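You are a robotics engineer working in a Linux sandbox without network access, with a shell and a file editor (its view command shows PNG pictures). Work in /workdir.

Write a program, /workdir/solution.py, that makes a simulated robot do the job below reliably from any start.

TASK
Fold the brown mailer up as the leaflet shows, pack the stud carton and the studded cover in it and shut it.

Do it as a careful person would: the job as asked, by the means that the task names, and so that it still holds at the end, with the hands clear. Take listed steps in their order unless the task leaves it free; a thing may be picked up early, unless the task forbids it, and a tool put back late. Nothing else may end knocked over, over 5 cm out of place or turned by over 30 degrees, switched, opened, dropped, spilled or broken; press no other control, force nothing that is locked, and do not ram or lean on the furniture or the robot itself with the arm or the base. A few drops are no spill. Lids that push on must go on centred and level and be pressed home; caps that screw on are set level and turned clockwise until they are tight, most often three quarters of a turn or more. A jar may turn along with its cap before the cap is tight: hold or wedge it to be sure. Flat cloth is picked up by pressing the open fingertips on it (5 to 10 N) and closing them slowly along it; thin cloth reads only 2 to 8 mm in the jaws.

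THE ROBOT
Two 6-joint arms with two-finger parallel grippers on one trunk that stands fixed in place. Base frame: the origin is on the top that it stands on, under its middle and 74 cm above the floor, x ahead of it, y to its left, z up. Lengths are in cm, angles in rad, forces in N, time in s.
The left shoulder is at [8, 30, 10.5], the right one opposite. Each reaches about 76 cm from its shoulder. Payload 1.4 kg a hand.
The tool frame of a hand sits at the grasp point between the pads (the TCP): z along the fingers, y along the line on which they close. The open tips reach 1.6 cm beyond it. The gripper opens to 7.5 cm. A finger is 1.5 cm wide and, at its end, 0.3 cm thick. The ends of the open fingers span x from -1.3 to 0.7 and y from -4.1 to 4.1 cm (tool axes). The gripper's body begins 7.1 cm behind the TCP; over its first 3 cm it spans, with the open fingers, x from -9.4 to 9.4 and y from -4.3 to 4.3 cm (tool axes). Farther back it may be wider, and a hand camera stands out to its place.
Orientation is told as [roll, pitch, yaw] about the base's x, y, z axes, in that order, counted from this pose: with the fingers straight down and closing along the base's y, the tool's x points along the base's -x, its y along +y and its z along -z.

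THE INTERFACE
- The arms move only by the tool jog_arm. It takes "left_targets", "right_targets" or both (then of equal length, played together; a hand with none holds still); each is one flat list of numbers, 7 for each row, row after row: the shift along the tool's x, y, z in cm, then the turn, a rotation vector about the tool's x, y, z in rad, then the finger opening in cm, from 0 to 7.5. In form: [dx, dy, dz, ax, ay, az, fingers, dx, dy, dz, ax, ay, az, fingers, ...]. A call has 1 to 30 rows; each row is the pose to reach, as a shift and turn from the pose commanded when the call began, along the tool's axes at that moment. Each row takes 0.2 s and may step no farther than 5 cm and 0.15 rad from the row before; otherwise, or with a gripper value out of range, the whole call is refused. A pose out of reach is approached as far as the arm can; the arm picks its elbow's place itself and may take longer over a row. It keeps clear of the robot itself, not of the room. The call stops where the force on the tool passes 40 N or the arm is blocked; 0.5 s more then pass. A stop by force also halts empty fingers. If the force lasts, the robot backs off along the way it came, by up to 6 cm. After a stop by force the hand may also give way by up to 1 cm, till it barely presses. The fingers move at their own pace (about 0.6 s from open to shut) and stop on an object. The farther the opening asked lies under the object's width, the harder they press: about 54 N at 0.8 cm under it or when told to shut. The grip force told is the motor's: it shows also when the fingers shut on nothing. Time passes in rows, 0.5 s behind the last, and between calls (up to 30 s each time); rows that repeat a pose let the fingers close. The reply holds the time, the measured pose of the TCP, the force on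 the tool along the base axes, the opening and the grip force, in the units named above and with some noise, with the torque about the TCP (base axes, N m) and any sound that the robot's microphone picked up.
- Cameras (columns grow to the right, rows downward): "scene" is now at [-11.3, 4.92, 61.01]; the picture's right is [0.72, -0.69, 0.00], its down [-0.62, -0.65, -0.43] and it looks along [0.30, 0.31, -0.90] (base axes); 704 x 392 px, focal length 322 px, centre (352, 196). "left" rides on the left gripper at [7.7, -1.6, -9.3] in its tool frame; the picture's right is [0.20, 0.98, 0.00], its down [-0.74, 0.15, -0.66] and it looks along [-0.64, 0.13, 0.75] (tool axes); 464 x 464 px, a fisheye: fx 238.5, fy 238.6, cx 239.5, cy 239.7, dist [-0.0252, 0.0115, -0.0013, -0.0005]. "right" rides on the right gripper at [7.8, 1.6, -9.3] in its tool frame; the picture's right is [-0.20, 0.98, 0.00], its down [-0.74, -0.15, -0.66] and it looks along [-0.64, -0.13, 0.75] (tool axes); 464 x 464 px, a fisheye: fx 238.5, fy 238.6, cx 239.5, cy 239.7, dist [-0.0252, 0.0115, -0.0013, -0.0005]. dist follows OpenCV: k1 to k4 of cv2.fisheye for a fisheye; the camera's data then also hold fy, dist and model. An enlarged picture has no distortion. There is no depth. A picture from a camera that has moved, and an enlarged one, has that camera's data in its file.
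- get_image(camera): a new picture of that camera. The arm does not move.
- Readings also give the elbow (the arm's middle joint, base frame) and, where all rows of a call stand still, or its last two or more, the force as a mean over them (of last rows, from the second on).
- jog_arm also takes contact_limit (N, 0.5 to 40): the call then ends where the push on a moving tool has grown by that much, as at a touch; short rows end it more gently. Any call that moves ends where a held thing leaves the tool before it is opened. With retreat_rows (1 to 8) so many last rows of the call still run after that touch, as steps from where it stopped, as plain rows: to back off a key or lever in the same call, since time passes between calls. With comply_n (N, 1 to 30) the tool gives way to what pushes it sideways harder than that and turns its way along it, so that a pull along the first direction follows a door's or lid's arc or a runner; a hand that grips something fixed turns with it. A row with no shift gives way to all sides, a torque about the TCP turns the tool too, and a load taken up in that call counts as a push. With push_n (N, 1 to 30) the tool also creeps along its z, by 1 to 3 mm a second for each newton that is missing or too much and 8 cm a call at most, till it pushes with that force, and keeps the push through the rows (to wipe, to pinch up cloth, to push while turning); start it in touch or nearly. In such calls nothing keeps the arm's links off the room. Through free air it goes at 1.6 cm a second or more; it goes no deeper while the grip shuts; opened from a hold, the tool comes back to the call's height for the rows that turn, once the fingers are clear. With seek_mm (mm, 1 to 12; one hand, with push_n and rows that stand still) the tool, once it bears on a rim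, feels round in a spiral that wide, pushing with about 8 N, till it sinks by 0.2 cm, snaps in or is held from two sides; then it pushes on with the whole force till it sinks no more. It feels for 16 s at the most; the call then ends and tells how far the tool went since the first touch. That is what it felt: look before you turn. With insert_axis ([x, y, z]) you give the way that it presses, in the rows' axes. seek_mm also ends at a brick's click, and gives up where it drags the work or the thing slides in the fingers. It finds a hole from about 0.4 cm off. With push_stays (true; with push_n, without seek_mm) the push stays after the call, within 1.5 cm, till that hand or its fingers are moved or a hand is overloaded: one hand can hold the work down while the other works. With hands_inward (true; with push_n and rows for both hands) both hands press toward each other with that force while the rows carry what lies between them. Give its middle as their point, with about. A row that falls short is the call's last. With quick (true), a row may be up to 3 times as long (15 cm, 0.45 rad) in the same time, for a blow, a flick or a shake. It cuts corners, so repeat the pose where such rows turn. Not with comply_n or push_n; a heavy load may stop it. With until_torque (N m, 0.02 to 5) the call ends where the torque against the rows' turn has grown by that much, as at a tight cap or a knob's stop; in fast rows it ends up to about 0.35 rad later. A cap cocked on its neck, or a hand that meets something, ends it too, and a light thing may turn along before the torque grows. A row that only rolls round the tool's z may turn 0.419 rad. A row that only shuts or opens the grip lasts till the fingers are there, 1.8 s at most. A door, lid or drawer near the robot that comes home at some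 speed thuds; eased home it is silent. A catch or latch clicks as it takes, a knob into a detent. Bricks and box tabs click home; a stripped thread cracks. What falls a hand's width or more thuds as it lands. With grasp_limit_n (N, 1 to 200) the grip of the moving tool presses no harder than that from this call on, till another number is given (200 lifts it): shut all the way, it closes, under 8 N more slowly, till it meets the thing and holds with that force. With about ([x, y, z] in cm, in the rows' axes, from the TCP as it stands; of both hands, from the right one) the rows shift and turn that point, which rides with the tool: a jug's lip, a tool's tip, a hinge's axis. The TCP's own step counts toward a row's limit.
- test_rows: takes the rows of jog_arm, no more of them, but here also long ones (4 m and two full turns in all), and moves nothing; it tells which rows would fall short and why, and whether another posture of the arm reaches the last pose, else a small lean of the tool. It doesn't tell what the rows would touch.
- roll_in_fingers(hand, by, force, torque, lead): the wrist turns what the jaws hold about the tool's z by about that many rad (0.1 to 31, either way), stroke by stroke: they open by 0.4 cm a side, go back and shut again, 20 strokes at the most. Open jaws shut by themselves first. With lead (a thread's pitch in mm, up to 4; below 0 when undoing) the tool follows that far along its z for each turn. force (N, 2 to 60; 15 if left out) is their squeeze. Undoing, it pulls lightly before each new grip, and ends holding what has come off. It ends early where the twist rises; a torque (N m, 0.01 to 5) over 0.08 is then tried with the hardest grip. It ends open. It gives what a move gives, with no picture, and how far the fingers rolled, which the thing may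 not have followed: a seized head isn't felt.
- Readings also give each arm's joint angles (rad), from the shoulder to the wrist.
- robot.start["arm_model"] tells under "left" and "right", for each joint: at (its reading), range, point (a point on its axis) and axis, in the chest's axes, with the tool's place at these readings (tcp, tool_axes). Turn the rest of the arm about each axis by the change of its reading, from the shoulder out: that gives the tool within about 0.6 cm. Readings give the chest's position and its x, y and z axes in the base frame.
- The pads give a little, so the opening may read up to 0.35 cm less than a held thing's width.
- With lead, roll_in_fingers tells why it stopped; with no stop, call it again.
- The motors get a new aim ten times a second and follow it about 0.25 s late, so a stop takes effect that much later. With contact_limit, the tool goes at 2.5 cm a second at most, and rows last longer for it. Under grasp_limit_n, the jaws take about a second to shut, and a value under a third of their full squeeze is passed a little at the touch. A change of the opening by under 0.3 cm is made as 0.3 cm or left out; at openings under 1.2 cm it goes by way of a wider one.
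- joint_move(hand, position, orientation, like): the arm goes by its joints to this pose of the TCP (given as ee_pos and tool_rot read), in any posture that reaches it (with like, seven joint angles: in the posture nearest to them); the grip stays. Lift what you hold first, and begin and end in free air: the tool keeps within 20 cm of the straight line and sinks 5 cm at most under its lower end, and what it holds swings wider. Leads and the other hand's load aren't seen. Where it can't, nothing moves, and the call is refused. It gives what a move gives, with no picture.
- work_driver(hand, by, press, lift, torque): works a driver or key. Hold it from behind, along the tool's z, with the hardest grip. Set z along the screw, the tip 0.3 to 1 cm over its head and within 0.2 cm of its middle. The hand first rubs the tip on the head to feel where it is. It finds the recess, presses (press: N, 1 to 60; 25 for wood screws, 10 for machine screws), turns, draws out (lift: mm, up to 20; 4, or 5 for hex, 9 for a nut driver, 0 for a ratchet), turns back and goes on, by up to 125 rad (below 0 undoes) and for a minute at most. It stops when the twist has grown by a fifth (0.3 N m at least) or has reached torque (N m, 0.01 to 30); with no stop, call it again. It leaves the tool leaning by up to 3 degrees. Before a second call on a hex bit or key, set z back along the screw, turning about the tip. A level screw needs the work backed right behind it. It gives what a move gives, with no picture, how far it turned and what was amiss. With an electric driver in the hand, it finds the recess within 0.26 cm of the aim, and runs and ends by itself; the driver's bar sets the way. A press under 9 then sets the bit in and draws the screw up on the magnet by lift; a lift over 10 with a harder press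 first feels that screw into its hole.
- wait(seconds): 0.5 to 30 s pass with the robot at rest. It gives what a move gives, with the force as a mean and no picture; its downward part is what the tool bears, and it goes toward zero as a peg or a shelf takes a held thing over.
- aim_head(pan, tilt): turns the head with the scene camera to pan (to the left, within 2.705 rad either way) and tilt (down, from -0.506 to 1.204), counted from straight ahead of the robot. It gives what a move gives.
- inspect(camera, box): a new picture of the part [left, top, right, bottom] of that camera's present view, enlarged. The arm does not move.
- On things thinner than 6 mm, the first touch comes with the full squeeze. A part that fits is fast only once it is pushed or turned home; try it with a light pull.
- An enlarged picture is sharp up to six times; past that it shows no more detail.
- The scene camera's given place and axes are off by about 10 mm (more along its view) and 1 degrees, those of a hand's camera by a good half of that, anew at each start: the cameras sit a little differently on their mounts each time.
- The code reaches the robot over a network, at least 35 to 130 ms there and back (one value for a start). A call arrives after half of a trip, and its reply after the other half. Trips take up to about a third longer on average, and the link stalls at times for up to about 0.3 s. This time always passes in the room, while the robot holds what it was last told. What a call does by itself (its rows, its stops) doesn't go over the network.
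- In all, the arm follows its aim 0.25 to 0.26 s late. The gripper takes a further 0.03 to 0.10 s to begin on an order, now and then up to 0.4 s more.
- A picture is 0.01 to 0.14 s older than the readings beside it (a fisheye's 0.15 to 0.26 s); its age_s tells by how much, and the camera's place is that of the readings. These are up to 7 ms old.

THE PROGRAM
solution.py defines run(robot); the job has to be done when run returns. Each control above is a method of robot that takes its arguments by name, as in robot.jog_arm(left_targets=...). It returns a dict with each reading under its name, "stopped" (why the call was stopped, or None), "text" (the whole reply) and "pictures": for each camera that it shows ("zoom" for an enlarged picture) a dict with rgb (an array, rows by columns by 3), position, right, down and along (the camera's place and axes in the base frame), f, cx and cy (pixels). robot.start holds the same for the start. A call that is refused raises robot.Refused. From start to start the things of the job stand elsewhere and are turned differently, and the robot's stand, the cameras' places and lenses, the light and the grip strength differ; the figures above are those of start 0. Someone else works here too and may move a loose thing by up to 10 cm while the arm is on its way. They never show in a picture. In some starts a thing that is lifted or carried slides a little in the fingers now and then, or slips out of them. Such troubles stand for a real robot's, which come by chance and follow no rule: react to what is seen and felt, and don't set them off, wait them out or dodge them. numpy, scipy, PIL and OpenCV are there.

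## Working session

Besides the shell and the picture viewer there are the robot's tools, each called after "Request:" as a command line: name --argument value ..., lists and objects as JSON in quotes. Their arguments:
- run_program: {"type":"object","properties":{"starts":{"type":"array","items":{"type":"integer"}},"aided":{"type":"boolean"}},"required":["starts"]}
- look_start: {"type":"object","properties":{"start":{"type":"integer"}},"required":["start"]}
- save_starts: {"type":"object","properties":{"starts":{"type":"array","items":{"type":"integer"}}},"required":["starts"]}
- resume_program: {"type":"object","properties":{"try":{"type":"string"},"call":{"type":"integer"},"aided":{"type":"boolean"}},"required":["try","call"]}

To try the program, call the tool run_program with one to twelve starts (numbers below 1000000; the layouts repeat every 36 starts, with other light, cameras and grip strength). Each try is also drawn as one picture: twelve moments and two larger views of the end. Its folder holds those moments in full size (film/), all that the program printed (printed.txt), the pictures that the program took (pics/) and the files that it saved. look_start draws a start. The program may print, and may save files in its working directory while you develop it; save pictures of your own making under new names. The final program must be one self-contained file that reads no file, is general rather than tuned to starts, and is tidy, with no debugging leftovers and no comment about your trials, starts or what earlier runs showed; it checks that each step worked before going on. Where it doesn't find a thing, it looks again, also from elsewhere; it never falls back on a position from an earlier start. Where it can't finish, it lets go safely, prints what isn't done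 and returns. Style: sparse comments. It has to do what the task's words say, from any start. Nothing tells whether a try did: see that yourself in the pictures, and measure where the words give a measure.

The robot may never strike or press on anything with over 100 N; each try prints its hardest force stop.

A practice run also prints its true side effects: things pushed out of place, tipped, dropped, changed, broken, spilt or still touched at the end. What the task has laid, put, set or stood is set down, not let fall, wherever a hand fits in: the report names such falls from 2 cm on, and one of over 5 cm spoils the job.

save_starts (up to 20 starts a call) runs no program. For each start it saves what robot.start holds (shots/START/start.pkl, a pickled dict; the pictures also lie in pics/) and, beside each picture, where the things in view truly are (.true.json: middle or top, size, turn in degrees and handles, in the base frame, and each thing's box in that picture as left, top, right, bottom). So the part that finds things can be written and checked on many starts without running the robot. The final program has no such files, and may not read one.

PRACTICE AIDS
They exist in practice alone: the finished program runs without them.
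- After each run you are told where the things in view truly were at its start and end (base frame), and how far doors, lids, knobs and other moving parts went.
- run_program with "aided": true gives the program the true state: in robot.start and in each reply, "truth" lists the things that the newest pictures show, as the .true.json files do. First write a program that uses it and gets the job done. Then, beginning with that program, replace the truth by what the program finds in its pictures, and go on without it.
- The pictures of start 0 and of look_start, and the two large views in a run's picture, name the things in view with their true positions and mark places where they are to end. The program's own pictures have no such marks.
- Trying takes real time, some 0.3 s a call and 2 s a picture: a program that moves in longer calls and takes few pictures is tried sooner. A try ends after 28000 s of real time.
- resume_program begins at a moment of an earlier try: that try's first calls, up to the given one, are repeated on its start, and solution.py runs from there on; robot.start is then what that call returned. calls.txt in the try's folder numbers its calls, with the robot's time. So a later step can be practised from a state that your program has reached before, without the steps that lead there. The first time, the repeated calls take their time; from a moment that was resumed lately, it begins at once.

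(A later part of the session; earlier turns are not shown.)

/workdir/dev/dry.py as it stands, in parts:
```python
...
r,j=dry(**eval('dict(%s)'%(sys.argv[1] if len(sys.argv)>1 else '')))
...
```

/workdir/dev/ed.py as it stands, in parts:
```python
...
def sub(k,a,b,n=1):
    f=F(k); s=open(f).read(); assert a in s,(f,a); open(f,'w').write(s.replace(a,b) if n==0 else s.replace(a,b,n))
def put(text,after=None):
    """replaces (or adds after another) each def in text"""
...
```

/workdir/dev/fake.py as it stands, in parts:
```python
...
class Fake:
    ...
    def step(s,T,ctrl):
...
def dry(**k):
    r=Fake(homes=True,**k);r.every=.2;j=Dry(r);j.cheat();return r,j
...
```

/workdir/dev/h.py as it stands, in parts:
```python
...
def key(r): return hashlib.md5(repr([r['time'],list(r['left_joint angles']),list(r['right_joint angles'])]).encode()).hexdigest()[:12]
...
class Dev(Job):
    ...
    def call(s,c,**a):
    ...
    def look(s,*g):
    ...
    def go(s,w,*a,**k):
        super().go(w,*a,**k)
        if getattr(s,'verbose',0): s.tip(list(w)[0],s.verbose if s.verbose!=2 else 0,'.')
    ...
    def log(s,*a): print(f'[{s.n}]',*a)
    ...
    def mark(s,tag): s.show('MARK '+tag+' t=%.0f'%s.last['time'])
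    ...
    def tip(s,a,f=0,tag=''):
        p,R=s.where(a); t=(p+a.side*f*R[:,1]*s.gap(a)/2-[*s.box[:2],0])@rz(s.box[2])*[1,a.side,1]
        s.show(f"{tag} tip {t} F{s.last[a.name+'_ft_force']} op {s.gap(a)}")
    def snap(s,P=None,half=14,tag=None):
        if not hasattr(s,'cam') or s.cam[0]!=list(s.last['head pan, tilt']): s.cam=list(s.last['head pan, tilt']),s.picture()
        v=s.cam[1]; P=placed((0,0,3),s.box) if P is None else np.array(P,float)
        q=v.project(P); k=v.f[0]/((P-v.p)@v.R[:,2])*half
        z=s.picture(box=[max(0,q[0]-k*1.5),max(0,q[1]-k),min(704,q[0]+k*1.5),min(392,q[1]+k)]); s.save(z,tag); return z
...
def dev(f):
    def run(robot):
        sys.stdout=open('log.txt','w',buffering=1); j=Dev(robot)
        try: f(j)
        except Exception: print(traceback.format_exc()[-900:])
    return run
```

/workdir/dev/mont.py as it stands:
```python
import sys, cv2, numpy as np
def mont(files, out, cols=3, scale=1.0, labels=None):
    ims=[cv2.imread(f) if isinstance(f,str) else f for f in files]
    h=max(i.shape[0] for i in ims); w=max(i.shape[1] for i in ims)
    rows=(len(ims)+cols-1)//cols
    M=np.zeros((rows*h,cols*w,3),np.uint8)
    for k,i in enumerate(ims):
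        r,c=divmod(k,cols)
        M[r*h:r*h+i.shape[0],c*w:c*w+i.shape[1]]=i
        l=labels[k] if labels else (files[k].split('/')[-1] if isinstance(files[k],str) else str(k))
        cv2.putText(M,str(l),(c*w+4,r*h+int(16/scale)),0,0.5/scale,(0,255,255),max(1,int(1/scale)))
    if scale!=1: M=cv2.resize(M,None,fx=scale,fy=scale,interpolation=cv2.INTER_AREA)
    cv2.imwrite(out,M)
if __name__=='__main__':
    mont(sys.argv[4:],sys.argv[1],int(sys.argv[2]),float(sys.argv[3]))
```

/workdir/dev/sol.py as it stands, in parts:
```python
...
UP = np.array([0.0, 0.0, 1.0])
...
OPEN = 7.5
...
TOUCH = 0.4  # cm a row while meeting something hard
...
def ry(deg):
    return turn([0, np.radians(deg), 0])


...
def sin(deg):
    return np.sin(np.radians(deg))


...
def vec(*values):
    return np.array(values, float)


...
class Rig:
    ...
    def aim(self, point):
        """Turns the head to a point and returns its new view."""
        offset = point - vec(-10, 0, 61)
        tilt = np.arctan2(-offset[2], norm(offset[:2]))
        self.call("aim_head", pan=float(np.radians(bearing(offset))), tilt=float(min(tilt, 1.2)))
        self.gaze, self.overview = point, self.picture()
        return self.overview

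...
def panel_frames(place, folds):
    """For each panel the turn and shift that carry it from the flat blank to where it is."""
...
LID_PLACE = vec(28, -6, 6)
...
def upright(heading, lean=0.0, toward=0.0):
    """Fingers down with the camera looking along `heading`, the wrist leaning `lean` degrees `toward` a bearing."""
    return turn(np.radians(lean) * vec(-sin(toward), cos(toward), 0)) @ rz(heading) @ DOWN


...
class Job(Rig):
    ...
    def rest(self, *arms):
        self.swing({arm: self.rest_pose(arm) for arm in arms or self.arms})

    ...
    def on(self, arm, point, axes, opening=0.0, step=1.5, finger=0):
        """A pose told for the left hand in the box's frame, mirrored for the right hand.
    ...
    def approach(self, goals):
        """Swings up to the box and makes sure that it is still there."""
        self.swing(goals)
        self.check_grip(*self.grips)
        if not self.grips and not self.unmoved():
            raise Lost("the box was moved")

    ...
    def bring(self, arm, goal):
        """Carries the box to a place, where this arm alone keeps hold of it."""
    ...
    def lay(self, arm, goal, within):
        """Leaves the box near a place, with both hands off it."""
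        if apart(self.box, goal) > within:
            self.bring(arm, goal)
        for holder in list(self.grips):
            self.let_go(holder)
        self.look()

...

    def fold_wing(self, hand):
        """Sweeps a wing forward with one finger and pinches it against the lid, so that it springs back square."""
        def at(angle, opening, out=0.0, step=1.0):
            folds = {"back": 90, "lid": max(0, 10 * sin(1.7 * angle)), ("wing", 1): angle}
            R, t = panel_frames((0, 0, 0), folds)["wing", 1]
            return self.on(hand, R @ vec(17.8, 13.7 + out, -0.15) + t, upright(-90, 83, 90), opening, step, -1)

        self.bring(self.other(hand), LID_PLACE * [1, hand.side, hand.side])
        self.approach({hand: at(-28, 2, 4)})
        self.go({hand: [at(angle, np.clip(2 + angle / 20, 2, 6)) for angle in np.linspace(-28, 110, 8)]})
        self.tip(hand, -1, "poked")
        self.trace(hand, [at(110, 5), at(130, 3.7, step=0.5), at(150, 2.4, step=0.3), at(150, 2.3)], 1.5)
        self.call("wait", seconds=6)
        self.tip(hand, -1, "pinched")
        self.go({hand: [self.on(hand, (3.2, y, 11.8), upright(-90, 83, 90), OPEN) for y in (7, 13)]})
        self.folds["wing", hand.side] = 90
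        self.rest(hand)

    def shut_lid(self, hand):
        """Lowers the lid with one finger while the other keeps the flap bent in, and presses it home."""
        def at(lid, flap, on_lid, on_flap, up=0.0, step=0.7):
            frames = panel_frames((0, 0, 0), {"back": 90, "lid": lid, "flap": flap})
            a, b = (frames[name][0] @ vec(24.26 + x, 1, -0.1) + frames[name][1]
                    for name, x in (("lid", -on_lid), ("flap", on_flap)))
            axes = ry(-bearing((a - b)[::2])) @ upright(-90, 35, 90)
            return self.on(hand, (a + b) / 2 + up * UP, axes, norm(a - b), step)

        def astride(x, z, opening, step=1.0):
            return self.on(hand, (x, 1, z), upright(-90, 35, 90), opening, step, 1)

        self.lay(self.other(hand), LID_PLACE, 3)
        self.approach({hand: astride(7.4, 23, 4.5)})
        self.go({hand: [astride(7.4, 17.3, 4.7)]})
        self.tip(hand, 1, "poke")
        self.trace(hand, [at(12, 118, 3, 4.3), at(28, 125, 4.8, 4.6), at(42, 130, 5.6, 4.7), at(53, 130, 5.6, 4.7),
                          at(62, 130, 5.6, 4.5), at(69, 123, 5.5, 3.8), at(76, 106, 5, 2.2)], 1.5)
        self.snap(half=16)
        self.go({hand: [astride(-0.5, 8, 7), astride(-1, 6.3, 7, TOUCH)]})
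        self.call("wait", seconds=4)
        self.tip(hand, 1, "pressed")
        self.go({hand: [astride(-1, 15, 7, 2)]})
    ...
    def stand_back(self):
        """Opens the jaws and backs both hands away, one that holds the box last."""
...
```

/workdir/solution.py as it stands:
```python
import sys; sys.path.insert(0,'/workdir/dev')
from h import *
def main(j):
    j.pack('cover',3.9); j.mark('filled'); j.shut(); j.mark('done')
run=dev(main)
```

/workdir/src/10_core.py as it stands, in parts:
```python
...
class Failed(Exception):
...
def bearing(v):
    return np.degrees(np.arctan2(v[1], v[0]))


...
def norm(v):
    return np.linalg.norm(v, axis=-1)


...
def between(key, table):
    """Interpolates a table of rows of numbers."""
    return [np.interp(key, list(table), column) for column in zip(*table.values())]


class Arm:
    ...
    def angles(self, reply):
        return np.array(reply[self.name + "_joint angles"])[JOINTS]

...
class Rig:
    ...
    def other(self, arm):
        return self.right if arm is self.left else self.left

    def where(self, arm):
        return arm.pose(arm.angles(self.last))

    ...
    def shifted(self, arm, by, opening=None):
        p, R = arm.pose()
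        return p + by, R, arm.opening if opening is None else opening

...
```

```bash
cd /workdir; cat dev/fake.py | cut -c1-260; cat dev/s_lid.py dev/dry.py
```

```text
# rough offline stand-in for the robot (own MuJoCo model), for dry runs and move design
import mujoco, pickle, copy
from h import *
from mont import mont
S0=pickle.load(open('/workdir/shots/0/start.pkl','rb'))
def f(v,s=.01): return ' '.join('%.6g'%(x*s) for x in np.ravel(v))
class Fake:
    class Refused(Exception): pass
    def __init__(s,box=(23,0,0),mu=0.5,muf=0.72,items=((19,47,67),(2,53,-77)),angles={},edge=37,low=0,homes=None):
        s.edge=edge;s.A={h:Arm(h,S0) for h in('left','right')};mesh=[]
        def M(v,extra=''):
            mesh.append(f'<mesh name="m{len(mesh)}" vertex="{f(v)}"/>');return f'<geom type="mesh" mesh="m{len(mesh)-1}" {extra}/>'
        def B(lo,hi,extra=''): return f'<geom type="box" pos="{f((vec(*lo)+hi)/2)}" size="{f(abs(vec(*hi)-lo)/2)}" {extra}/>'
        C=lambda n:f'name="{n}" class="card"'
        R_=lambda n,x0,x1,y0,y1:B((x0,y0,0),(x1,y1,.3),C(n))
        P_=lambda n,pts:M([(x,y,z) for x,y in pts for z in(0,.3)],C(n))
        def J(n,p,ax,L,g,kids=''): return f'<body name="{n}"><joint name="{n}" pos="{f([*p,.15])}" axis="{f(ax,1)}" stiffness="{.0046*L}" damping="{.0003*L}" armature="2e-5" range="{-140 if n[1:] in("FE","BE","WG") else low} {175 if n[1:] in("WG","LAP") else 1
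        LR=(('l',1),('r',-1))
        def ears(t,e): return ''.join(J(c+t,(0,10.49*g),(g,0,0),5.5,P_(c+t,[(e*x,g*y) for x,y in[(12.05,10.5),(11.8,13.74),(10.46,16.24),(6.88,16.24),(6.48,15.85),(6.48,10.5)]])) for c,g in LR)
        wings=''.join(J(c+'WG',(0,9.7*g),(g,0,0),11,P_(c+'WG',[(x,g*y) for x,y in[(12.6,9.7),(12.75,10.67),(13.35,11.8),(14.25,12.7),(15.9,13.85),(17.65,14.85),(21.8,14.85),(23.62,9.7)]])) for c,g in LR)
        flap=J('FLAP',(24.26,0),(0,-1,0),18.4,P_('FLAP',[(x,g*y) for g in(1,-1) for x,y in[(24.26,9.22),(27.5,9.22),(28.6,8.93),(29.4,8.12),(29.7,7)]]))
        sides=''.join(J(c+'OW',(0,10.83*g),(g,0,0),12.3,R_(c+'OW',-6.24,6.24,10.83*g,16.94*g),J(c+'WT',(0,16.94*g),(g,0,0),11.8,R_(c+'WT',-5.9,5.9,16.94*g,17.6*g),J(c+'IW',(0,17.6*g),(g,0,0),11.8,R_(c+'IW',-5.75,5.75,17.6*g,23.5*g)))) for c,g in LR)
        body=f'<body name="box" pos="{f([box[0],box[1],0])}" euler="0 0 {box[2]}"><freejoint/>'+R_('floor',-6.15,6.15,-10.83,10.83)+J('FW',(-6.15,0),(0,1,0),21,R_('FW',-12.28,-6.15,-10.49,10.49),ears('FE',-1))+J('BW',(6.15,0),(0,-1,0),21,R_('BW',6.15,12.24,-10
        for n,it,sz,col in zip(('carton','cover'),items,((8.5,5,2),(7.8,5.4,1.8)),('.1 .25 .7 1','.9 .9 .9 1')):
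            body+=f'<body name="{n}" pos="{f([it[0],it[1],sz[2]/2+(it[3] if len(it)>3 else 0)])}" euler="0 0 {it[2]}"><freejoint/><geom name="{n}" type="box" size="{f(sz,.005)}" mass=".04" rgba="{col}" friction=".5"/></body>'
        act='';eq=''
        for h,a in s.A.items():
            c=h[0];T=lambda v:(np.array(v,float)-TIP)@a.R0.T+a.p0
            G=lambda n:f'name="{c}.{n}" contype="{4 if c=="l" else 8}" conaffinity="{11 if c=="l" else 7}" friction="{muf}" rgba=".15 .15 .15 1" mass=".1" condim="4"'
            bx=lambda x,y,z:T([(i,j,k) for i in x for j in y for k in z])
            cap=lambda p,q,r,n:f'<geom type="capsule" fromto="{f([p,q])}" size="{r/100}" {G(n)}/>'
            p=a.points
            ax=a.axes;knee=p[2]+.06*(p[3]-p[2])+.22*np.cross(p[3]-p[2],ax[2]);hub=p[5]+3.7*a.side*ax[5]
            g=[cap(p[0],p[1],3,'sh'),cap(p[1],p[2],3.4,'upper'),cap(p[2],knee,4.5,'elbow')+cap(knee,p[3],3.4,'fore'),cap(p[3],hub,3.4,'w1')+cap(hub,hub+7.7*a.side*ax[4],3.3,'wm'),cap(hub,p[5],2.9,'w2'),
               M(bx((-9.6,.5),(-4.3,4.3),(-8.7,-6.6)),G('palm'))+cap(T([-4.45,0,-10]),T([-4.45,0,-14]),2.9,'motor')+M(bx((7,9.6),(-1.7*a.side-1.3,-1.7*a.side+1.3),(-12.3,-9.6)),G('cam'))+cap(T([-2,0,-12.4]),T([7,-1.6*a.side,-11.3]),.6,'stalk')]
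            for i in range(6):
                body+=f'<body gravcomp="1"><joint name="{c}{i}" pos="{f(p[i])}" axis="{f(a.axes[i],1)}" damping="{[5,5,5,1.5,1.5,1][i]}" armature=".03" frictionloss="{[.35,.63,.84,.1,.16,.07][i]}" solimpfriction=".99 .999 .001"/>{g[i]}'
                act+=f'<position joint="{c}{i}" kp="{[80,80,80,20,20,10][i]}"/>'
            for k,sg in enumerate((1,-1)):
                sec=[(-.65,1.6,.3),(-4.1,-2.3,1.35),(-6,-3.7,2.1),(-10.2,-5.3,2.9),(-10.2,-6.6,2.9)]
                v=''.join(M(T([(x,sg*y,z) for x0,z,t in sec[u:u+2] for x in(.55,x0) for y in(0,t)]),G("f%d%s"%(k,"'"*u)).replace('mass=".1"','mass=".025"')) for u in range(4))
                body+=f'<body gravcomp="1"><joint name="{c}f{k}" type="slide" axis="{f(a.R0[:,1]*sg,1)}" damping="300" range="0 .0375"/>{v}</body>'
            act+=f'<position joint="{c}f0" kp="20000" forcerange="-100 100"/>';eq+=f'<joint joint1="{c}f0" joint2="{c}f1" solref=".004 1" solimp=".99 .999 .001"/>'
            body+='</body>'*6
        for c in 'lr':
            for n in('OW','WT','IW'): eq+=f'<joint name="e{c}{n}" joint1="{c}{n}" polycoef="1.5708 0 0 0 0" active="false" solref=".01 1"/>'
        s.m=m=mujoco.MjModel.from_xml_string(f'<mujoco><option timestep=".002" integrator="implicitfast" cone="elliptic" impratio="3"/><default><geom solref=".004 1" solimp=".95 .99 .001"/><default class="card"><geom density="90" friction="{mu}" rgba=".8 .62 .
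        s.d=d=mujoco.MjData(m);s.N=[n for n in SH.values() if n!='box'];s.ix=np.array([m.joint(n).qposadr[0] for n in s.N])
        for n,v in angles.items():
            v=v if isinstance(v,tuple) else (v,v);i=m.joint(n).qposadr[0];d.qpos[i],m.qpos_spring[i]=np.radians(v)
        s.q={};s.cmd={};s.op={}
        for k,(h,a) in enumerate(s.A.items()):
            s.q[h]=a.zero.copy() if not homes else a.solve(*Job.rest_pose(None,a)[:2])[0]
            s.cmd[h]=a.chain(s.q[h])[:2];s.op[h]=7.5;i=m.joint(h[0]+'0').qposadr[0];d.qpos[i:i+6]=d.ctrl[7*k:7*k+6]=s.q[h]-a.zero;d.qpos[i+6:i+8]=d.ctrl[7*k+6]=.0375
        s.head=[0,1.1];s.hits={};s.film=[];s.every=None;s.sound='';mujoco.mj_forward(m,d);s.step(.2,d.ctrl.copy())
        s.start={**s.reply(),'arm_model':S0['arm_model'],'time':0}
    def step(s,T,ctrl):
        m,d=s.m,s.d;c0=d.ctrl.copy();n=int(round(T/.02));F=np.zeros(6)
        for i in range(n):
            d.ctrl[:]=c0+(ctrl-c0)*(i+1)/n;mujoco.mj_step(m,d,10)
            th=d.qpos[s.ix];r=m.qpos_spring[s.ix];r=np.where(th>r,np.maximum(r,.55*(th-.122)),np.minimum(r,th+.384));r+=np.maximum(.63*(th-.122)-r,0)*.02/3*(th>r);m.qpos_spring[s.ix]=r
            for c in 'lr':
                a=np.cumsum([d.joint(c+n).qpos[0] for n in('OW','WT','IW')])
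                if abs(10.83+np.cos(a)@[6.11,.66,5.9]-10.2)<.2 and abs(a[2]-4.71)<.15 and not d.eq_active[m.equality(f'e{c}OW').id]:
                    s.sound='click'
                    for n_ in('OW','WT','IW'): d.eq_active[m.equality(f'e{c}{n_}').id]=1
            if i%3==0:
                for k in np.nonzero((m.geom_contype[d.contact.geom]>2).any(1))[0]:
                    mujoco.mj_contactForce(m,d,int(k),F);key='/'.join(sorted((m.geom(int(g)).name for g in d.contact.geom[k]),key=lambda x:'.' not in x));s.hits[key]=max(s.hits.get(key,0),F[0])
            if s.every and round(d.time/.02)%round(s.every/.02)==0: s.film.append((d.time,d.qpos.copy()))
    def reply(s):
        d=s.d;r={'stopped':None,'text':'','heard':s.sound,'time':round(d.time,2),'chest position':S0['chest position'],'head pan, tilt':s.head};s.sound=''
        for h,a in s.A.items():
            i=s.m.joint(h[0]+'0').qposadr[0];q=d.qpos[i:i+6]+a.zero;p,R=a.chain(q)[:2]
            r.update({h+'_joint angles':np.insert(q,2,0),h+'_ee_pos':p-R@TIP,h+'_tool_rot':Rotation.from_matrix(R@DOWN).as_euler('xyz'),h+'_opening':round(100*(d.qpos[i+6]+d.qpos[i+7]),2),h+'_ft_force':[0,0,0]})
        r['truth']=[{'name':n,'now':round(np.degrees(d.joint(n).qpos[0]),1)} for n in s.N]
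        for n,b,o in(('box','box',-90),('stud carton','carton',0),('studded cover','cover',0)):
            R=d.body(b).xmat.reshape(3,3);r['truth'].append({'name':n,'centre':(d.body(b).xpos*100).round(1),'yaw':round(bearing(R[:,0])+o,1),'tilt':round(np.degrees(np.arccos(min(1,R[2,2]))))})
        return r
    def jog_arm(s,left_targets=None,right_targets=None,grasp_limit_n=None,**k):
        T={h:np.reshape(t,(-1,7)) for h,t in(('left',left_targets),('right',right_targets)) if t is not None};c0=dict(s.cmd)
        for h,t in T.items():
            z=np.vstack([np.zeros(7),t]);Rs=Rotation.from_rotvec(z[:,3:6])
            if norm(np.diff(z[:,:3],axis=0)).max()>5 or (Rs[:-1].inv()*Rs[1:]).magnitude().max()>.15 or len(t)>30: raise s.Refused('step')
            if grasp_limit_n: s.m.actuator_forcerange[6+7*(h=='right')]=vec(-2,2)*min(grasp_limit_n,50)
        for i in range(len(t)):
            ctrl=s.d.ctrl.copy()
            for h,t in T.items():
                a=s.A[h];p0,R0=c0[h];R=R0@turn(t[i,3:6]);p=p0+R0@(t[i,:3]-TIP)+R@TIP;s.cmd[h]=p,R
                s.q[h],_=a.solve(p,R,s.q[h]);o=7*(h=='right');ctrl[o:o+6]=s.q[h]-a.zero;ctrl[o+6]=t[i,6]/200
            s.step(.2,ctrl)
        s.step(.5,ctrl);return s.reply()
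    def test_rows(s,**k): return {'stopped':None,'text':'ok'}
    def wait(s,seconds): s.step(seconds,s.d.ctrl.copy());return s.reply()
    def aim_head(s,pan,tilt): s.head=[pan,tilt];return s.reply()
    def render(s,p,R,rays,d=None):
        d=d or s.d;h,w=rays.shape[:2];v=unit(rays)@R.T;g=np.zeros(h*w,np.int32);t=np.zeros(h*w);n=np.zeros(h*w*3)
        mujoco.mj_multiRay(s.m,d,np.array(p,float)/100,v.ravel(),None,1,-1,g,t,n,h*w,5.)
        n=n.reshape(-1,3);sh=.55+.3*np.abs(n@unit([-.3,.4,.85]))+.15*np.abs((n*v.reshape(-1,3)).sum(1))
        return (s.m.geom_rgba[g,:3]*sh[:,None]*255*(g>=0)[:,None]).astype(np.uint8).reshape(h,w,3),g.reshape(h,w)
    def get_image(s,camera,box=None):
        if camera=='scene':
            R=rz(np.degrees(s.head[0]))@ry(np.degrees(s.head[1]))@np.array([[0,0,1],[-1,0,0],[0,-1,0]]);p=vec(-9.5,0,61);c={'f':300.,'cx':352,'cy':196};w,h=704,392
            if box is not None:
                k=min(704/(box[2]-box[0]),704/(box[3]-box[1]));w,h=int((box[2]-box[0])*k),int((box[3]-box[1])*k);c={'f':300*k,'cx':(352-box[0])*k,'cy':(196-box[1])*k}
            u,v=np.meshgrid(np.arange(w)+.5,np.arange(h)+.5);rays=np.dstack([(u-c['cx'])/c['f'],(v-c['cy'])/c['f'],u*0+1])
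        else:
            a=s.A[camera];c0=S0['pictures'][camera];p0,R0=a.reading(S0);p1,R1=a.reading(s.reply())
            p=p1+R1@R0.T@(c0['position']-p0);R=R1@R0.T@np.c_[c0['right'],c0['down'],c0['along']];c={'f':238.,'cx':232,'cy':232,'model':'fisheye','dist':[0,0,0,0]}
            u,v=np.meshgrid(np.arange(464)-231.5,np.arange(464)-231.5);r=np.hypot(u,v);rays=np.dstack([u/r*np.sin(r/238),v/r*np.sin(r/238),np.cos(r/238)])
            s.m.geom(camera[0]+'.cam').rgba[3]=0
        c.update(rgb=s.render(p,R,rays)[0],position=p,right=R[:,0],down=R[:,1],along=R[:,2]);s.m.geom_rgba[:,3]=1
        return {'stopped':None,'text':'','pictures':{'zoom' if box is not None else camera:c}}
    def inspect(s,camera,box): return s.get_image(camera,box)
    def view(s,az=180,el=40,at=(23,0,5),half=20,size=(300,240),qpos=None):
        d=s.d
        if qpos is not None: d=mujoco.MjData(s.m);d.qpos[:]=qpos;mujoco.mj_forward(s.m,d)
        R=rz(az+180)@ry(el)@np.array([[0,0,1],[-1,0,0],[0,-1,0]]);u,v=np.meshgrid(np.arange(size[0])-size[0]/2,np.arange(size[1])-size[1]/2);F=size[0]/2/half*90
        hide=[s.m.geom(n).id for n in('trunk','l.sh','r.sh','l.upper','r.upper','l.elbow','r.elbow')];c=s.m.geom_rgba.copy();s.m.geom_rgba[s.m.geom_contype==4]=[.4,.6,.9,1];s.m.geom_rgba[s.m.geom_contype==8]=[.5,.8,.5,1];s.m.geom_rgba[hide,3]=0
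        im,g=s.render(vec(*at)-90*R[:,2],R,np.dstack([u/F,v/F,u*0+1]),d);s.m.geom_rgba[:]=c
        im[1:,1:][(g[1:,1:]!=g[:-1,1:])|(g[1:,1:]!=g[1:,:-1])]//=2;return im[...,::-1].copy()
    def strip(s,views,n=8,cols=4,t0=0,t1=1e9,out='/workdir/viz/a.png'):
        F=[x for x in s.film if t0<=x[0]<=t1];F=[F[i] for i in np.linspace(0,len(F)-1,n).astype(int)]
        mont([s.view(qpos=q,**v) for v in views for t,q in F],out,cols,1,['%.1f'%t for v in views for t,q in F])
class Dry(Dev):
    def mark(s,tag): s.show(tag)
    def snap(s,*a,**k): pass
    def save(s,*a,**k): pass
    def show(s,tag=''):
        super().show('t=%.1f '%s.last['time']+tag);h=s.robot.hits
        if h: print('        hits',' '.join(f'{k}:{v:.1f}' for k,v in h.items() if v>.02))
        h.clear()
def dry(**k):
    r=Fake(homes=True,**k);r.every=.2;j=Dry(r);j.cheat();return r,j
TRAY=dict(FW=(89,83),BW=(89,83),**{c+n:(90,80) for c in'lr' for n in('FE','BE','OW','WT','IW')})
import sys; sys.path.insert(0,'/workdir/dev')
from h import *
def main(j):
    L,R=j.arms
    if j.grips:
        j.hold_side(R); j.carry(R,vec(28,-4,0)); j.let_go(R)
        j.pack('carton',-3.9); j.pack('cover',3.9); j.mark('packed'); j.snap(half=16)
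    j.hold_side(R); j.carry(R,vec(27.5,-8,6)); j.fold_flap(L); j.rest(L); j.mark('flap')
    j.carry(R,vec(26,0,0)); j.fold_wing(L); j.let_go(R); j.mark('left'); j.fold_wing(R); j.mark('both'); j.tuck_wings(); j.mark('done'); j.snap(half=18)
run=dev(main)
import sys; sys.path[:0]=['/workdir/dev','/workdir']
from fake import *
import solution
os.chdir('/tmp')
r,j=dry(**eval('dict(%s)'%(sys.argv[1] if len(sys.argv)>1 else '')))
try: solution.main(j)
finally: j.show('end')
```

```bash
cd /workdir; grep -a 'WG=' runs/060_start13/log.txt | sed 's/  */ /g; s/ [lr]\(OW\|IW\|WT\)=[0-9]*//g; s/ [lr][FB]E=..//g' | cut -c1-170 | head -14
```

```text
[348] . tip [ 2.27 1.04 17.81] F[2.7, -0.7, 4.2] op 4.8 box [28.5 -5.9 5. ] FW=90 BW=91 LID=2 lWG=89 rWG=90 FLAP=97
[348] poke tip [ 7.07 1.01 17.81] F[2.7, -0.7, 4.2] op 4.8 box [28.5 -5.9 5. ] FW=90 BW=91 LID=2 lWG=89 rWG=90 FLAP=97
[349] . tip [-0.07 0.94 16.25] F[1.1, 1.1, 4.6] op 4.27 box [28.5 -5.9 5. ] FW=90 BW=91 LID=13 lWG=89 rWG=90 FLAP=104
[350] . tip [-0.95 0.18 13.96] F[1.9, -0.3, 6.1] op 4.66 box [28.5 -5.9 5. ] FW=90 BW=91 LID=19 lWG=89 rWG=90 FLAP=119
[351] . tip [-2.46 0.13 11.46] F[0.8, -1.0, 6.1] op 4.75 box [28.4 -5.9 5. ] FW=90 BW=91 LID=33 lWG=89 rWG=90 FLAP=125
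[352] . tip [-3.35 0.18 9.66] F[1.9, -4.2, 4.8] op 4.78 box [28.4 -5.9 5. ] FW=90 BW=91 LID=45 lWG=89 rWG=90 FLAP=125
[353] . tip [-3.98 0.28 8.31] F[3.1, -5.1, 3.7] op 4.78 box [28.3 -5.7 6. ] FW=90 BW=91 LID=54 lWG=89 rWG=90 FLAP=123
[354] . tip [-4.62 0.31 7.81] F[-0.3, 1.1, 3.9] op 5.14 box [28.3 -5.7 6. ] FW=90 BW=91 LID=58 lWG=89 rWG=90 FLAP=118
[355] . tip [-5.25 0.45 7.65] F[0.1, 0.9, 1.8] op 5.14 box [28.2 -5.6 6. ] FW=90 BW=91 LID=67 lWG=89 rWG=90 FLAP=107
[357] . tip [-9.18 -0.05 6.81] F[3.2, -1.0, 3.2] op 6.48 box [26.8 -5.7 6. ] FW=89 BW=91 LID=84 lWG=89 rWG=90 FLAP=95
[358] pressed tip [-2.71 0.01 7.08] F[3.1, -1.6, 2.6] op 6.48 box [26.8 -5.7 6. ] FW=89 BW=91 LID=85 lWG=89 rWG=90 FLAP=95
[359] . tip [-9.87 1.07 11.75] F[0.6, 0.7, -1.8] op 6.46 box [26.7 -5.7 6. ] FW=89 BW=91 LID=84 lWG=89 rWG=90 FLAP=95
[360] MARK done t=966 box [26.7 -5.7 6. ] FW=89 BW=91 LID=84 lWG=89 rWG=90 FLAP=95
[362] later box [26.7 -5.7 6. ] FW=89 BW=91 LID=84 lWG=89 rWG=90 FLAP=95
```

```bash
cd /workdir; python - <<'E'
import sys; sys.path.insert(0,'/workdir/dev')
from ed import *
put('''
    def fold_wing(self, hand):
        """Sweeps a wing forward with one finger and pinches it against the lid, so that it springs back square."""
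        def at(angle, opening, out=0.0, step=1.0):
            folds = {"back": 90, "lid": lid + max(0, 10 * sin(1.7 * angle)), ("wing", 1): angle}
            R, t = panel_frames((0, 0, 0), folds)["wing", 1]
            return self.on(hand, R @ vec(17.8, 13.7 + out, -0.15) + t, ry(-lid) @ upright(-90, 83, 90), opening, step, -1)

        def pinch(y, opening, behind=0.0, step=0.4):
            R, t = panel_frames((0, 0, 0), {"back": 90, "lid": lid})["lid"]
            return self.on(hand, R @ vec(18.1, y, -behind) + t, ry(-lid) @ upright(-96, 83, 84), opening, step, 1)

        self.bring(self.other(hand), LID_PLACE * [1, hand.side, hand.side])
        lid = self.folds.get("lid", 0)
        self.approach({hand: at(-28, 2, 4)})
        self.go({hand: [at(angle, np.clip(2 + angle / 20, 2, 6)) for angle in np.linspace(-28, 110, 8)]})
        self.tip(hand, -1, "poked")
        self.trace(hand, [at(110, 5), at(130, 3.7, step=0.5), pinch(6.3, 2.8), pinch(4, 2.4)], 1.5)
        self.call("wait", seconds=6)
        self.tip(hand, 1, "pinched"); self.snap(half=16)
        self.go({hand: [pinch(y, OPEN, 0.7, 1.5) for y in (7, 13)]})
        self.folds["wing", hand.side] = 90
        self.rest(hand)

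    def shut_lid(self, hand):
        """Lowers the lid with one finger while the other keeps the flap bent in."""
        def at(lid, flap, on_lid, on_flap):
            frames = panel_frames((0, 0, 0), {"back": 90, "lid": lid, "flap": flap})
            a, b = (frames[name][0] @ vec(24.26 + x, 1, -0.1) + frames[name][1]
                    for name, x in (("lid", -on_lid), ("flap", on_flap)))
            return self.on(hand, (a + b) / 2, ry(-bearing((a - b)[::2])) @ upright(-90, 35, 90), norm(a - b), 0.7)

        def astride(x, z, opening, step=1.0):
            return self.on(hand, (x, 1, z), upright(-90, 35, 90), opening, step, 1)

        self.lay(self.other(hand), LID_PLACE, 3)
        begin = self.folds.get("lid", 0)
        x, z, opening = between(begin, {0: (7.4, 17.3, 4.7), 25: (3.5, 15.4, 5.9), 60: (-0.5, 10.2, 7.2)})
        self.approach({hand: astride(x, z + 5.7, opening)})
        self.go({hand: [astride(x, z, opening)]})
        self.tip(hand, 1, "poke")
        wings_in = [(12, 118, 3, 4.3), (28, 125, 4.8, 4.6), (42, 130, 5.6, 4.7), (53, 130, 5.6, 4.7)]
        stuck = self.trace(hand, [at(*key) for key in wings_in if key[0] > min(begin, 50)], 1.5)[2] < -1.5
        self.tip(hand, 1, f"wings {stuck}")
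        if not stuck:
            self.trace(hand, [at(62, 130, 5.6, 4.5), at(69, 123, 5.5, 3.8), at(76, 106, 5, 2.2)], 1.5)
            self.tip(hand, 1, "flap"); self.snap(half=16)
            self.go({hand: [astride(-0.5, 8, 7), astride(-1, 6.3, 7, TOUCH)]})
            self.call("wait", seconds=4)
            self.tip(hand, 1, "pressed")
        self.go({hand: [self.shifted(hand, 2 * UP, 7), astride(2, 23, 7, 2)]})
        self.rest(hand)

    def press_lid(self, hand):
        def at(z, step=1.5):
            return self.on(hand, (-3.8, 0, z), upright(-40, 15, 140), 0, step)

        self.approach({hand: at(11.5)})
        self.go({hand: [at(8), at(4.9, TOUCH)]})
        self.call("wait", seconds=5)
        self.tip(hand, 0, "home")
        height = self.where(hand)[0][2]
        self.go({hand: [at(11.5)]})
        self.rest(hand)
        if height > 6.6:
            raise Failed("the lid does not go down")

    def trace(self, arm, way, most=3.0, **options):
        """Follows poses against a spring, leading each by what the soft arm fell short. Returns the last shortfall."""
        lead = short = np.zeros(3)
        for p, *rest in way:
            self.go({arm: [(p + lead, *rest)]}, **options)
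            short = p - self.where(arm)[0]
            lead = np.clip(lead + 0.8 * short, -most, most)
        return short

    def fold(self, what, step, hand, creases=None, slack=0):
        self.unfinished = what
        if not any(self.attempt(step, hand, creases or {}, slack) for _ in range(4)):
            raise Failed("it did not work in four attempts")

    def attempt(self, step, hand, creases, slack):
        """Does a step, and tells whether the head camera then sees the creases within `slack` of these angles."""
        self.mark("begin " + self.unfinished)
        guesses = [{name: angle + share * (self.folds.get(name, 0) - angle) for name, angle in creases.items()}
                   for share in ((0, 0.5, 1) if creases else (0,))]
        try:
            step(hand)
        except Failed:
            self.log("FAILED", traceback.format_exc()[-400:])
            self.stand_back()
            self.look(*reversed(guesses))
            return False
        self.look(*guesses)
        return all(self.folds[name] > angle - slack for name, angle in creases.items())

    def shut(self):
        for _ in range(4):
            if self.folds.get("lid", 0) < 25:
                self.fold("folding the right wing", self.fold_wing, self.right, {("wing", -1): 90}, 20)
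                if "flap" not in self.folds:
                    self.fold("folding the tuck flap", self.fold_flap, self.left, {"flap": 63}, 18)
                self.fold("folding the left wing", self.fold_wing, self.left, {("wing", 1): 90}, 20)
            self.unfinished = "tucking the lid in"
            if self.attempt(self.shut_lid, self.left, {"lid": 86}, 14):
                self.folds["flap"] = 90
                return self.fold("pressing the lid home", self.press_lid, self.left, {"lid": 91}, 10)
        raise Failed("it did not work in four attempts")
''')
E
cat > solution.py <<'E'
import sys; sys.path.insert(0,'/workdir/dev')
from h import *
def main(j):
    j.shut(); j.mark('done')
run=dev(main)
E
time python dev/dry.py "box=(27,-7,-10),angles=TRAY,items=((27.5,-11,-10,.3),(28,-3,-10,.3))" 2>&1 | tail -5 | cut -c1-200
```

```text
                                                               ~~~~~~~~~~~~^^^^
  File "/workdir/dev/sol.py", line 782, in look
    if norm(middle - self.gaze) > 12:
            ~~~~~~~^~~~~~~~~~~
TypeError: unsupported operand type(s) for -: 'float' and 'NoneType'
real	0m0.832s
user	0m0.846s
sys	0m0.087s
```

```bash
cd /workdir; grep -n "def attempt\|def shut\|def fold\b\|def fold(" src/*.py; cat > solution.py <<'E'
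import sys; sys.path.insert(0,'/workdir/dev')
from h import *
def main(j):
    if j.gaze is None: j.aim(vec(28,0,0)); j.locked=list(j.arms); j.folds.pop('flap')
    j.shut(); j.mark('done')
run=dev(main)
E
time python dev/dry.py "box=(27,-7,-10),angles=TRAY,items=((27.5,-11,-10,.3),(28,-3,-10,.3))" 2>&1 | sed 's/  */ /g; s/ [lr]\(OW\|IW\|WT\)=[0-9]*//g; s/ [lr][FB]E=..//g' | grep -v 'LOOK\|begin' | cut -c1-170 | tail -32
```

```text
src/60_lid.py:44:    def shut_lid(self, hand):
src/70_run.py:17:    def fold(self, what, step, hand, creases=None, slack=0):
src/70_run.py:22:    def attempt(self, step, hand, creases, slack):
src/70_run.py:72:    def shut(self):
 hits l.f1/FLAP:1.2 l.f0/LID:1.1
[85] t=175.5 pressed tip [-0.08 0.04 8.03] F[0, 0, 0] op 7.01 box [33. -5.5 9.5] FW=84 BW=91 LID=80 lWG=96 rWG=93 FLAP=42
 hits l.f0/LID:7.3 l.f1/FLAP:0.4
 hits l.f0/LID:4.6
 [89] MOVED carton [33.4 -3.8 10.5] [32.5 -1.8 3.2]
 [89] MOVED cover [32.6 1.8 9.7] [32.5 3.8 2.7]
 [89] MOVED box [33. -5.5 9.5] [32. -3.2 1.9]
[90] FAILED ev/sol.py", line 1156, in lay
 self.bring(arm, goal)
 ~~~~~~~~~~^^^^^^^^^^^
 File "/workdir/dev/sol.py", line 1150, in bring
 self.take(arm)
 ~~~~~~~~~^^^^^
 File "/workdir/dev/sol.py", line 1114, in take
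 self.approach({arm: above})
 ~~~~~~~~~~~~~^^^^^^^^^^^^^^
 File "/workdir/dev/sol.py", line 1100, in approach
 raise Lost("the box was moved")
sol.Lost: the box was moved

[93] t=189.6 end box [32. -2.8 1.1] FW=84 BW=86 LID=54 lWG=92 rWG=93 FLAP=42
 hits r.f0'/FLAP:1.5 r.f0''/FLAP:1.0 r.f0/rWG:0.6
Traceback (most recent call last):
 File "/workdir/dev/dry.py", line 6, in <module>
 try: solution.main(j)
 ~~~~~~~~~~~~~^^^
 File "/workdir/solution.py", line 5, in main
 j.shut(); j.mark('done')
 ~~~~~~^^
 File "/workdir/dev/sol.py", line 1515, in shut
 raise Failed("it did not work in four attempts")
sol.Failed: it did not work in four attempts
real	0m42.548s
user	0m44.455s
sys	0m0.304s
```

```bash
cd /workdir; cat > dev/d.sh <<'E'
cd /workdir; python dev/dry.py "$1" 2>&1 | sed 's/  */ /g; s/ [lr]\(OW\|IW\|WT\)=[0-9]*//g; s/ [lr][FB]E=..//g; s/F\[0, 0, 0\]//; s/ t=[0-9.]*//' | grep -v 'begin\|MOVED c\|File\|~~\|^$' | cut -c1-170
E
bash dev/d.sh "box=(27,-7,-10),angles=TRAY,items=((27.5,-11,-10,.3),(28,-3,-10,.3))" | grep -v LOOK | head -24
```

```text
[5] held tip [-2.06 10.46 3.97]  op 0.84 box [ 27. -7.1 -10.3] FW=86 BW=86
 hits l.f1/lIW:21.0 l.f0/lOW:21.3
[9] poked tip [ 2.45 8.72 11.72]  op 6.0 box [28. 6.4 -5.6] FW=84 BW=90 LID=9 rWG=103
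 hits l.f0/lOW:41.0 l.f1/lIW:40.9 l.f1'/lIW:6.0 l.f0'/lOW:5.0 r.f0/rWG:1.9
[14] pinched tip [ 6.39 3.66 12.29]  op 2.43 box [27.9 6.3 -5.9] FW=84 BW=89 LID=2 rWG=156
 hits r.f0/rWG:3.3 l.f0/lOW:35.7 l.f0'/lOW:7.8 l.f1/lIW:37.2 l.f1'/lIW:5.6 r.f1/LID:2.5
 hits r.f1/LID:2.9 r.f0/rWG:2.0 l.f0/lOW:40.1 l.f0'/lOW:4.9 l.f1/lIW:40.8 l.f1'/lIW:3.2
[23] held tip [-1.98 10.48 4.02]  op 0.84 box [27.8 6.1 -6.2] FW=84 BW=84 LID=5 rWG=93
 hits l.f0/lOW:15.7 l.f1/lIW:10.1 l.f1'/lIW:1.1 r.f0/rIW:22.2 r.f1/rOW:22.8
[27] clasped tip [ 6.24 6.66 21.41]  op 0.25 box [27.7 -6.1 6.6] FW=84 BW=87 LID=3 rWG=93
 hits r.f1/rOW:42.5 r.f0/rIW:42.3 r.f1'/rOW:6.7 r.f0'/rIW:2.4 l.f0/FLAP:10.2 l.f1/FLAP:9.1
[33] turned tip [ 3.3 7. 17.17]  op 0.22 box [28. -6.1 5.9] FW=84 BW=84 LID=12 rWG=93 FLAP=106
 hits l.f0/FLAP:11.9 l.f1/FLAP:13.5 r.f1/rOW:38.5 r.f1'/rOW:5.2 r.f0/rIW:40.1 r.f0'/rIW:1.5
 hits l.f0/FLAP:10.8 l.f1/FLAP:12.5 r.f1/rOW:43.7 r.f0/rIW:39.6 r.f0'/rIW:3.2 r.f1'/rOW:8.2
[41] poked tip [ 1.92 8.66 11.4 ]  op 6.0 box [28.2 -6. 4.9] FW=84 BW=86 LID=6 lWG=105 rWG=93 FLAP=62
 hits r.f1/rOW:42.2 r.f1'/rOW:5.9 r.f0/rIW:38.1 r.f0'/rIW:3.2 l.f1/lWG:2.4 r.f0''/rWG:0.8
[46] pinched tip [ 6.04 3.81 12.31]  op 2.44 box [28.1 -5.7 4.4] tilt 2 FW=84 BW=91 LID=3 lWG=156 rWG=93 FLAP=52
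 hits l.f1/lWG:2.8 r.f1/rOW:41.0 r.f1'/rOW:3.7 r.f0/rIW:37.8 r.f0'/rIW:3.7 l.f0/LID:3.0 l.f1''/FLAP:5.2
 hits l.f0/LID:1.5 l.f1''/FLAP:5.2 r.f1/rOW:41.5 r.f0/rIW:37.1 l.f1/lWG:1.7 r.f1'/rOW:4.9 r.f0'/rIW:3.0
[55] poke tip [ 6.82 0.64 18.67]  op 4.99 box [27.8 -5.8 5.5] FW=84 BW=84 LID=5 lWG=92 rWG=93 FLAP=66
 hits r.f1/rOW:15.8 r.f0/rIW:16.0 l.f0/FLAP:4.6
[59] wings True tip [ 0.93 0.22 12.32]  op 4.96 box [28.8 -5.8 5.3] tilt 27 FW=84 BW=83 LID=87 lWG=94 rWG=93 FLAP=22
 hits l.f0/FLAP:8.0 l.f1/FLAP:5.4 l.f0/LID:8.8 l.f1'/FLAP:2.7
 hits l.f0/LID:4.4 l.f1/FLAP:3.0 l.f1'/FLAP:0.1
```

```bash
cd /workdir; python - <<'E'
import sys; sys.path.insert(0,'/workdir/dev')
from ed import *
sub('60','upright(-96, 83, 84)','upright(-96, 89, 84)')
sub('60','pinch(4, 2.4)','pinch(4.2, 2.4)')
sub('60','''        x, z, opening = between(begin, {0: (7.4, 17.3, 4.7), 25: (3.5, 15.4, 5.9), 60: (-0.5, 10.2, 7.2)})
        self.approach({hand: astride(x, z + 5.7, opening)})
        self.go({hand: [astride(x, z, opening)]})
''','''        R, t = panel_frames((0, 0, 0), self.folds)["lid"]
        x, _, z = R @ vec(24.26, 0, THICK / 2) + t
        behind, below, opening = between(begin, {0: (1.3, 0.95, 4.7), 25: (2.4, 1.7, 5.9), 60: (3.8, 2, 7.2)})
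        self.approach({hand: astride(x + behind, z + 4.7, opening)})
        self.go({hand: [astride(x + behind, z - below, opening)]})
''')
sub('dev/fake.py',"TRAY=dict(FW=(89,83),BW=(89,83)","TRAY=dict(FW=(89,89),BW=(89,90)")
E
bash dev/d.sh "box=(27,-7,-10),angles=TRAY,items=((27.5,-11,-10,.3),(28,-3,-10,.3))" | grep -v LOOK | tail -n +14 | head -24; sed -n 430,438p runs/085_start4/calls.txt | cut -c1-60
```

```text
 hits l.f0/FLAP:13.5 l.f1/FLAP:11.5 r.f1/rOW:42.7 r.f1'/rOW:4.9 r.f0/rIW:42.9 r.f0'/rIW:2.9
[41] poked tip [ 1.71 8.63 11.29]  op 6.0 box [28.1 -5.9 5.2] FW=89 BW=86 LID=3 lWG=72 rWG=93 FLAP=62
 hits r.f1/rOW:41.3 r.f1'/rOW:5.3 r.f0/rIW:40.1 r.f0'/rIW:1.8 r.f0''/rWG:0.9 l.f1/lWG:1.6
[46] pinched tip [ 6.74 4.57 12.3 ]  op 2.48 box [28.9 -7.1 1.7] tilt 1 FW=89 BW=91 LID=6 lWG=26 rWG=93 FLAP=62
 hits r.f1/rOW:45.3 r.f0/rIW:38.7 r.f1'/rOW:5.8 l.f0/LID:5.1 l.f1'/lWG:1.7 l.f1''/lWG:3.0 r.f0'/rIW:4.0 l.f1'''/lWG:4.0 r.f0''/rWG:1.5 l.palm/lWG:7.6
 hits l.f0/LID:1.5 l.palm/lWG:4.6 r.f1/rOW:40.8 r.f1'/rOW:5.9 r.f0/rIW:40.1 r.f0'/rIW:2.7 l.f1'''/lWG:2.5 r.f0''/rWG:0.6
[53] poked tip [ 1.63 8.66 11.16]  op 6.0 box [27.9 -6.2 6.1] FW=89 BW=87 LID=3 lWG=102 rWG=93 FLAP=62
 hits r.f1/rOW:42.1 r.f0/rIW:40.4 r.f1'/rOW:5.8 r.f0'/rIW:3.5 r.f0''/rWG:0.8 l.f1/lWG:1.8
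[58] pinched tip [ 5.48 3.76 12.66]  op 2.43 box [27.8 -6.3 6.5] FW=89 BW=88 LID=9 lWG=156 rWG=90 FLAP=62
 hits l.f1/lWG:46.9 r.f1/rOW:44.7 r.f0/rIW:36.4 r.f0'/rIW:3.8 l.f0/LID:46.0 r.f1'/rOW:4.1 r.f0''/rWG:2.4
 hits l.f0/LID:2.8 r.f1/rOW:41.4 r.f1'/rOW:6.9 r.f0/rIW:39.2 r.f0'/rIW:4.7 l.f1/lWG:1.2 r.f0''/rWG:1.0
[67] poke tip [ 6.22 0.86 17.37]  op 5.15 box [27.7 -6. 6.4] FW=90 BW=84 LID=18 lWG=93 rWG=93 FLAP=95
 hits r.f1/rOW:9.4 r.f1'/rOW:1.4 r.f0/rIW:16.4 r.f0'/rIW:0.4 r.f0'''/FLAP:0.0 l.f1/FLAP:1.5
[71] wings False tip [ 1.38 0.96 10.11]  op 4.9 box [28.8 -5.9 7.7] FW=89 BW=84 LID=67 lWG=93 rWG=93 FLAP=112
 hits l.f1/FLAP:2.2 l.f0/LID:1.4
[74] flap tip [-0.1 0.82 8.54]  op 5.24 box [28.9 -5.9 7.7] FW=84 BW=90 LID=76 lWG=93 rWG=93 FLAP=96
 hits l.f0/LID:2.4 l.f1/FLAP:1.9
[76] pressed tip [-0.16 0.07 7.82]  op 7.01 box [28.8 -6. 7.8] FW=84 BW=91 LID=80 lWG=95 rWG=93 FLAP=96
 hits l.f0/LID:6.8
 hits l.f0/LID:4.4
[83] poke tip [-1.86 0.89 8.05]  op 7.2 box [28.8 -6. 7.8] FW=84 BW=90 LID=80 lWG=93 rWG=93 FLAP=95
 hits l.f0/LID:1.2
 [84] MOVED box [28.8 -6. 7.8] [30.4 -5.8 10.3]
[84] wings False tip [ 0.84 0.82 10.38]  op 4.88 box [30.4 -5.8 10.3] FW=84 BW=84 LID=82 lWG=93 rWG=93 FLAP=89
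430 847.1 s get_image
431 848.9 s inspect
432 853.0 s jog_arm
433 853.1 s inspect
434 857.4 s jog_arm
435 861.0 s jog_arm
436 861.0 s inspect
437 866.3 s jog_arm
438 870.5 s jog_arm
```

```bash
cd /workdir; python - <<'E'
import sys; sys.path.insert(0,'/workdir/dev')
from ed import *
sub('60','''folds = {"back": 90, "lid": lid + max(0, 10 * sin(1.7 * angle)), ("wing", 1): angle}''','''folds = {**self.folds, "lid": lid + max(0, 8 * sin(1.7 * angle)), ("wing", 1): angle}''')
sub('60','13.7 + out','13.4 + out')
sub('60','''panel_frames((0, 0, 0), {"back": 90, "lid": lid})["lid"]''','''panel_frames((0, 0, 0), self.folds)["lid"]''')
E
cat > solution.py <<'E'
import sys; sys.path.insert(0,'/workdir/dev')
from h import *
def main(j):
    j.shut(); j.mark('done')
run=dev(main)
E
```

```text
(no output)
```

Request:
resume_program --try "085_start4" --call 431 --aided true

```text
start 4: the program ran to its end; ended at 1582 s after 297 calls; force stops 0; side effects: none; picture: runs/086_start4/film.png
truly, at the start (base frame, cm): brown mailer middle [22.8, 8.7, 0.2], turned 63.0 degrees; stud carton middle [27.4, 37.9, 1.0], turned -33.0 degrees; brown mailer inside top [22.4, 8.9, 0.3], turned 63.0 degrees; studded cover middle [10.5, 47.9, 0.9], turned 165.0 degrees; brown mailer right inner wall middle [32.2, 27.0, 0.2], turned to 0.0 degrees (shut 90.0, open 0.0); brown mailer right wall top middle [30.7, 24.1, 0.2], turned to 0.0 degrees (shut 90.0, open 0.0); brown mailer right outer wall middle [29.1, 21.1, 0.2], turned to 0.0 degrees (shut 90.0, open 0.0); brown mailer right front ear middle [36.9, 16.3, 0.2], turned to -0.0 degrees (shut 90.0, open 0.0); brown mailer right back ear middle [20.7, 24.6, 0.2], turned to 0.0 degrees (shut 90.0, open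 0.0); brown mailer front wall middle [31.0, 4.5, 0.2], turned to 0.0 degrees (shut 90.0, open 0.0); brown mailer left front ear middle [24.8, -7.2, 0.2], turned to -0.0 degrees (shut 90.0, open 0.0); brown mailer right lid wing middle [11.9, 27.7, 0.2], turned to 0.0 degrees (shut 90.0, open 0.0); brown mailer back wall middle [14.6, 12.9, 0.2], turned to -0.0 degrees (shut 90.0, open 0.0); brown mailer left inner wall middle [13.4, -9.7, 0.2], turned to 0.0 degrees (shut 90.0, open 0.0); brown mailer left wall top middle [14.9, -6.7, 0.2], turned to 0.0 degrees (shut 90.0, open 0.0); brown mailer left outer wall middle [16.5, -3.7, 0.2], turned to 0.0 degrees (shut 90.0, open 0.0)
truly, at the end (base frame, cm): brown mailer middle [23.6, -6.3, 0.2], turned -88.0 degrees; stud carton middle [24.9, -10.1, 1.3], turned 2.0 degrees; brown mailer inside top [24.0, -6.3, 0.3], turned -88.0 degrees; studded cover middle [24.8, -1.6, 1.2], turned 3.0 degrees; brown mailer right lid wing middle [26.6, -15.7, 11.7], turned to 94.5 degrees (shut 90.0, open 0.0); brown mailer right wall top middle [24.1, -16.8, 6.3], turned to 84.3 degrees (shut 90.0, open 0.0); brown mailer right outer wall middle [24.1, -17.2, 3.2], turned to 89.6 degrees (shut 90.0, open 0.0); brown mailer right inner wall middle [24.0, -16.4, 3.3], turned to 95.0 degrees (shut 90.0, open 0.0); brown mailer tuck flap middle [24.5, -6.3, 18.4], turned to 68.1 degrees (shut 90.0, open 0.0); brown mailer lid middle [28.5, -6.1, 12.1], turned to 12.3 degrees (shut 90.0, open 0.0); brown mailer back wall middle [29.8, -6.1, 3.2], turned to 90.2 degrees (shut 90.0, open 0.0); brown mailer front wall middle [17.5, -6.6, 3.2], turned to 89.4 degrees (shut 90.0, open 0.0); brown mailer left wall top middle [23.2, 4.2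, 6.3], turned to 82.5 degrees (shut 90.0, open 0.0); brown mailer left lid wing middle [25.9, 3.3, 11.7], turned to 94.4 degrees (shut 90.0, open 0.0); brown mailer left outer wall middle [23.2, 4.5, 3.2], turned to 89.6 degrees (shut 90.0, open 0.0); brown mailer left inner wall middle [23.2, 3.8, 3.3], turned to 96.7 degrees (shut 90.0, open 0.0)
truly, parts that move: brown mailer right inner wall turns from 90 (shut) to 0 (open) degrees: 0 at the start, 0 to 99 on the way, 95 at the end; brown mailer right wall top turns from 90 (shut) to 0 (open) degrees: 0 at the start, 0 to 84.5 on the way, 84.3 at the end; brown mailer right outer wall turns from 90 (shut) to 0 (open) degrees: 0 at the start, 0 to 90.4 on the way, 89.6 at the end; brown mailer right front ear turns from 90 (shut) to 0 (open) degrees: -0 at the start, -0 to 89.5 on the way, 89.5 at the end; brown mailer right back ear turns from 90 (shut) to 0 (open) degrees: 0 at the start, 0 to 0 on the way, 0 at the end; brown mailer front wall turns from 90 (shut) to 0 (open) degrees: 0 at the start, 0 to 89.8 on the way, 89.4 at the end; brown mailer left front ear turns from 90 (shut) to 0 (open) degrees: -0 at the start, -0 to 89.5 on the way, 89.5 at the end; brown mailer right lid wing turns from 90 (shut) to 0 (open) degrees: 0 at the start, 0 to 160.8 on the way, 94.5 at the end
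```

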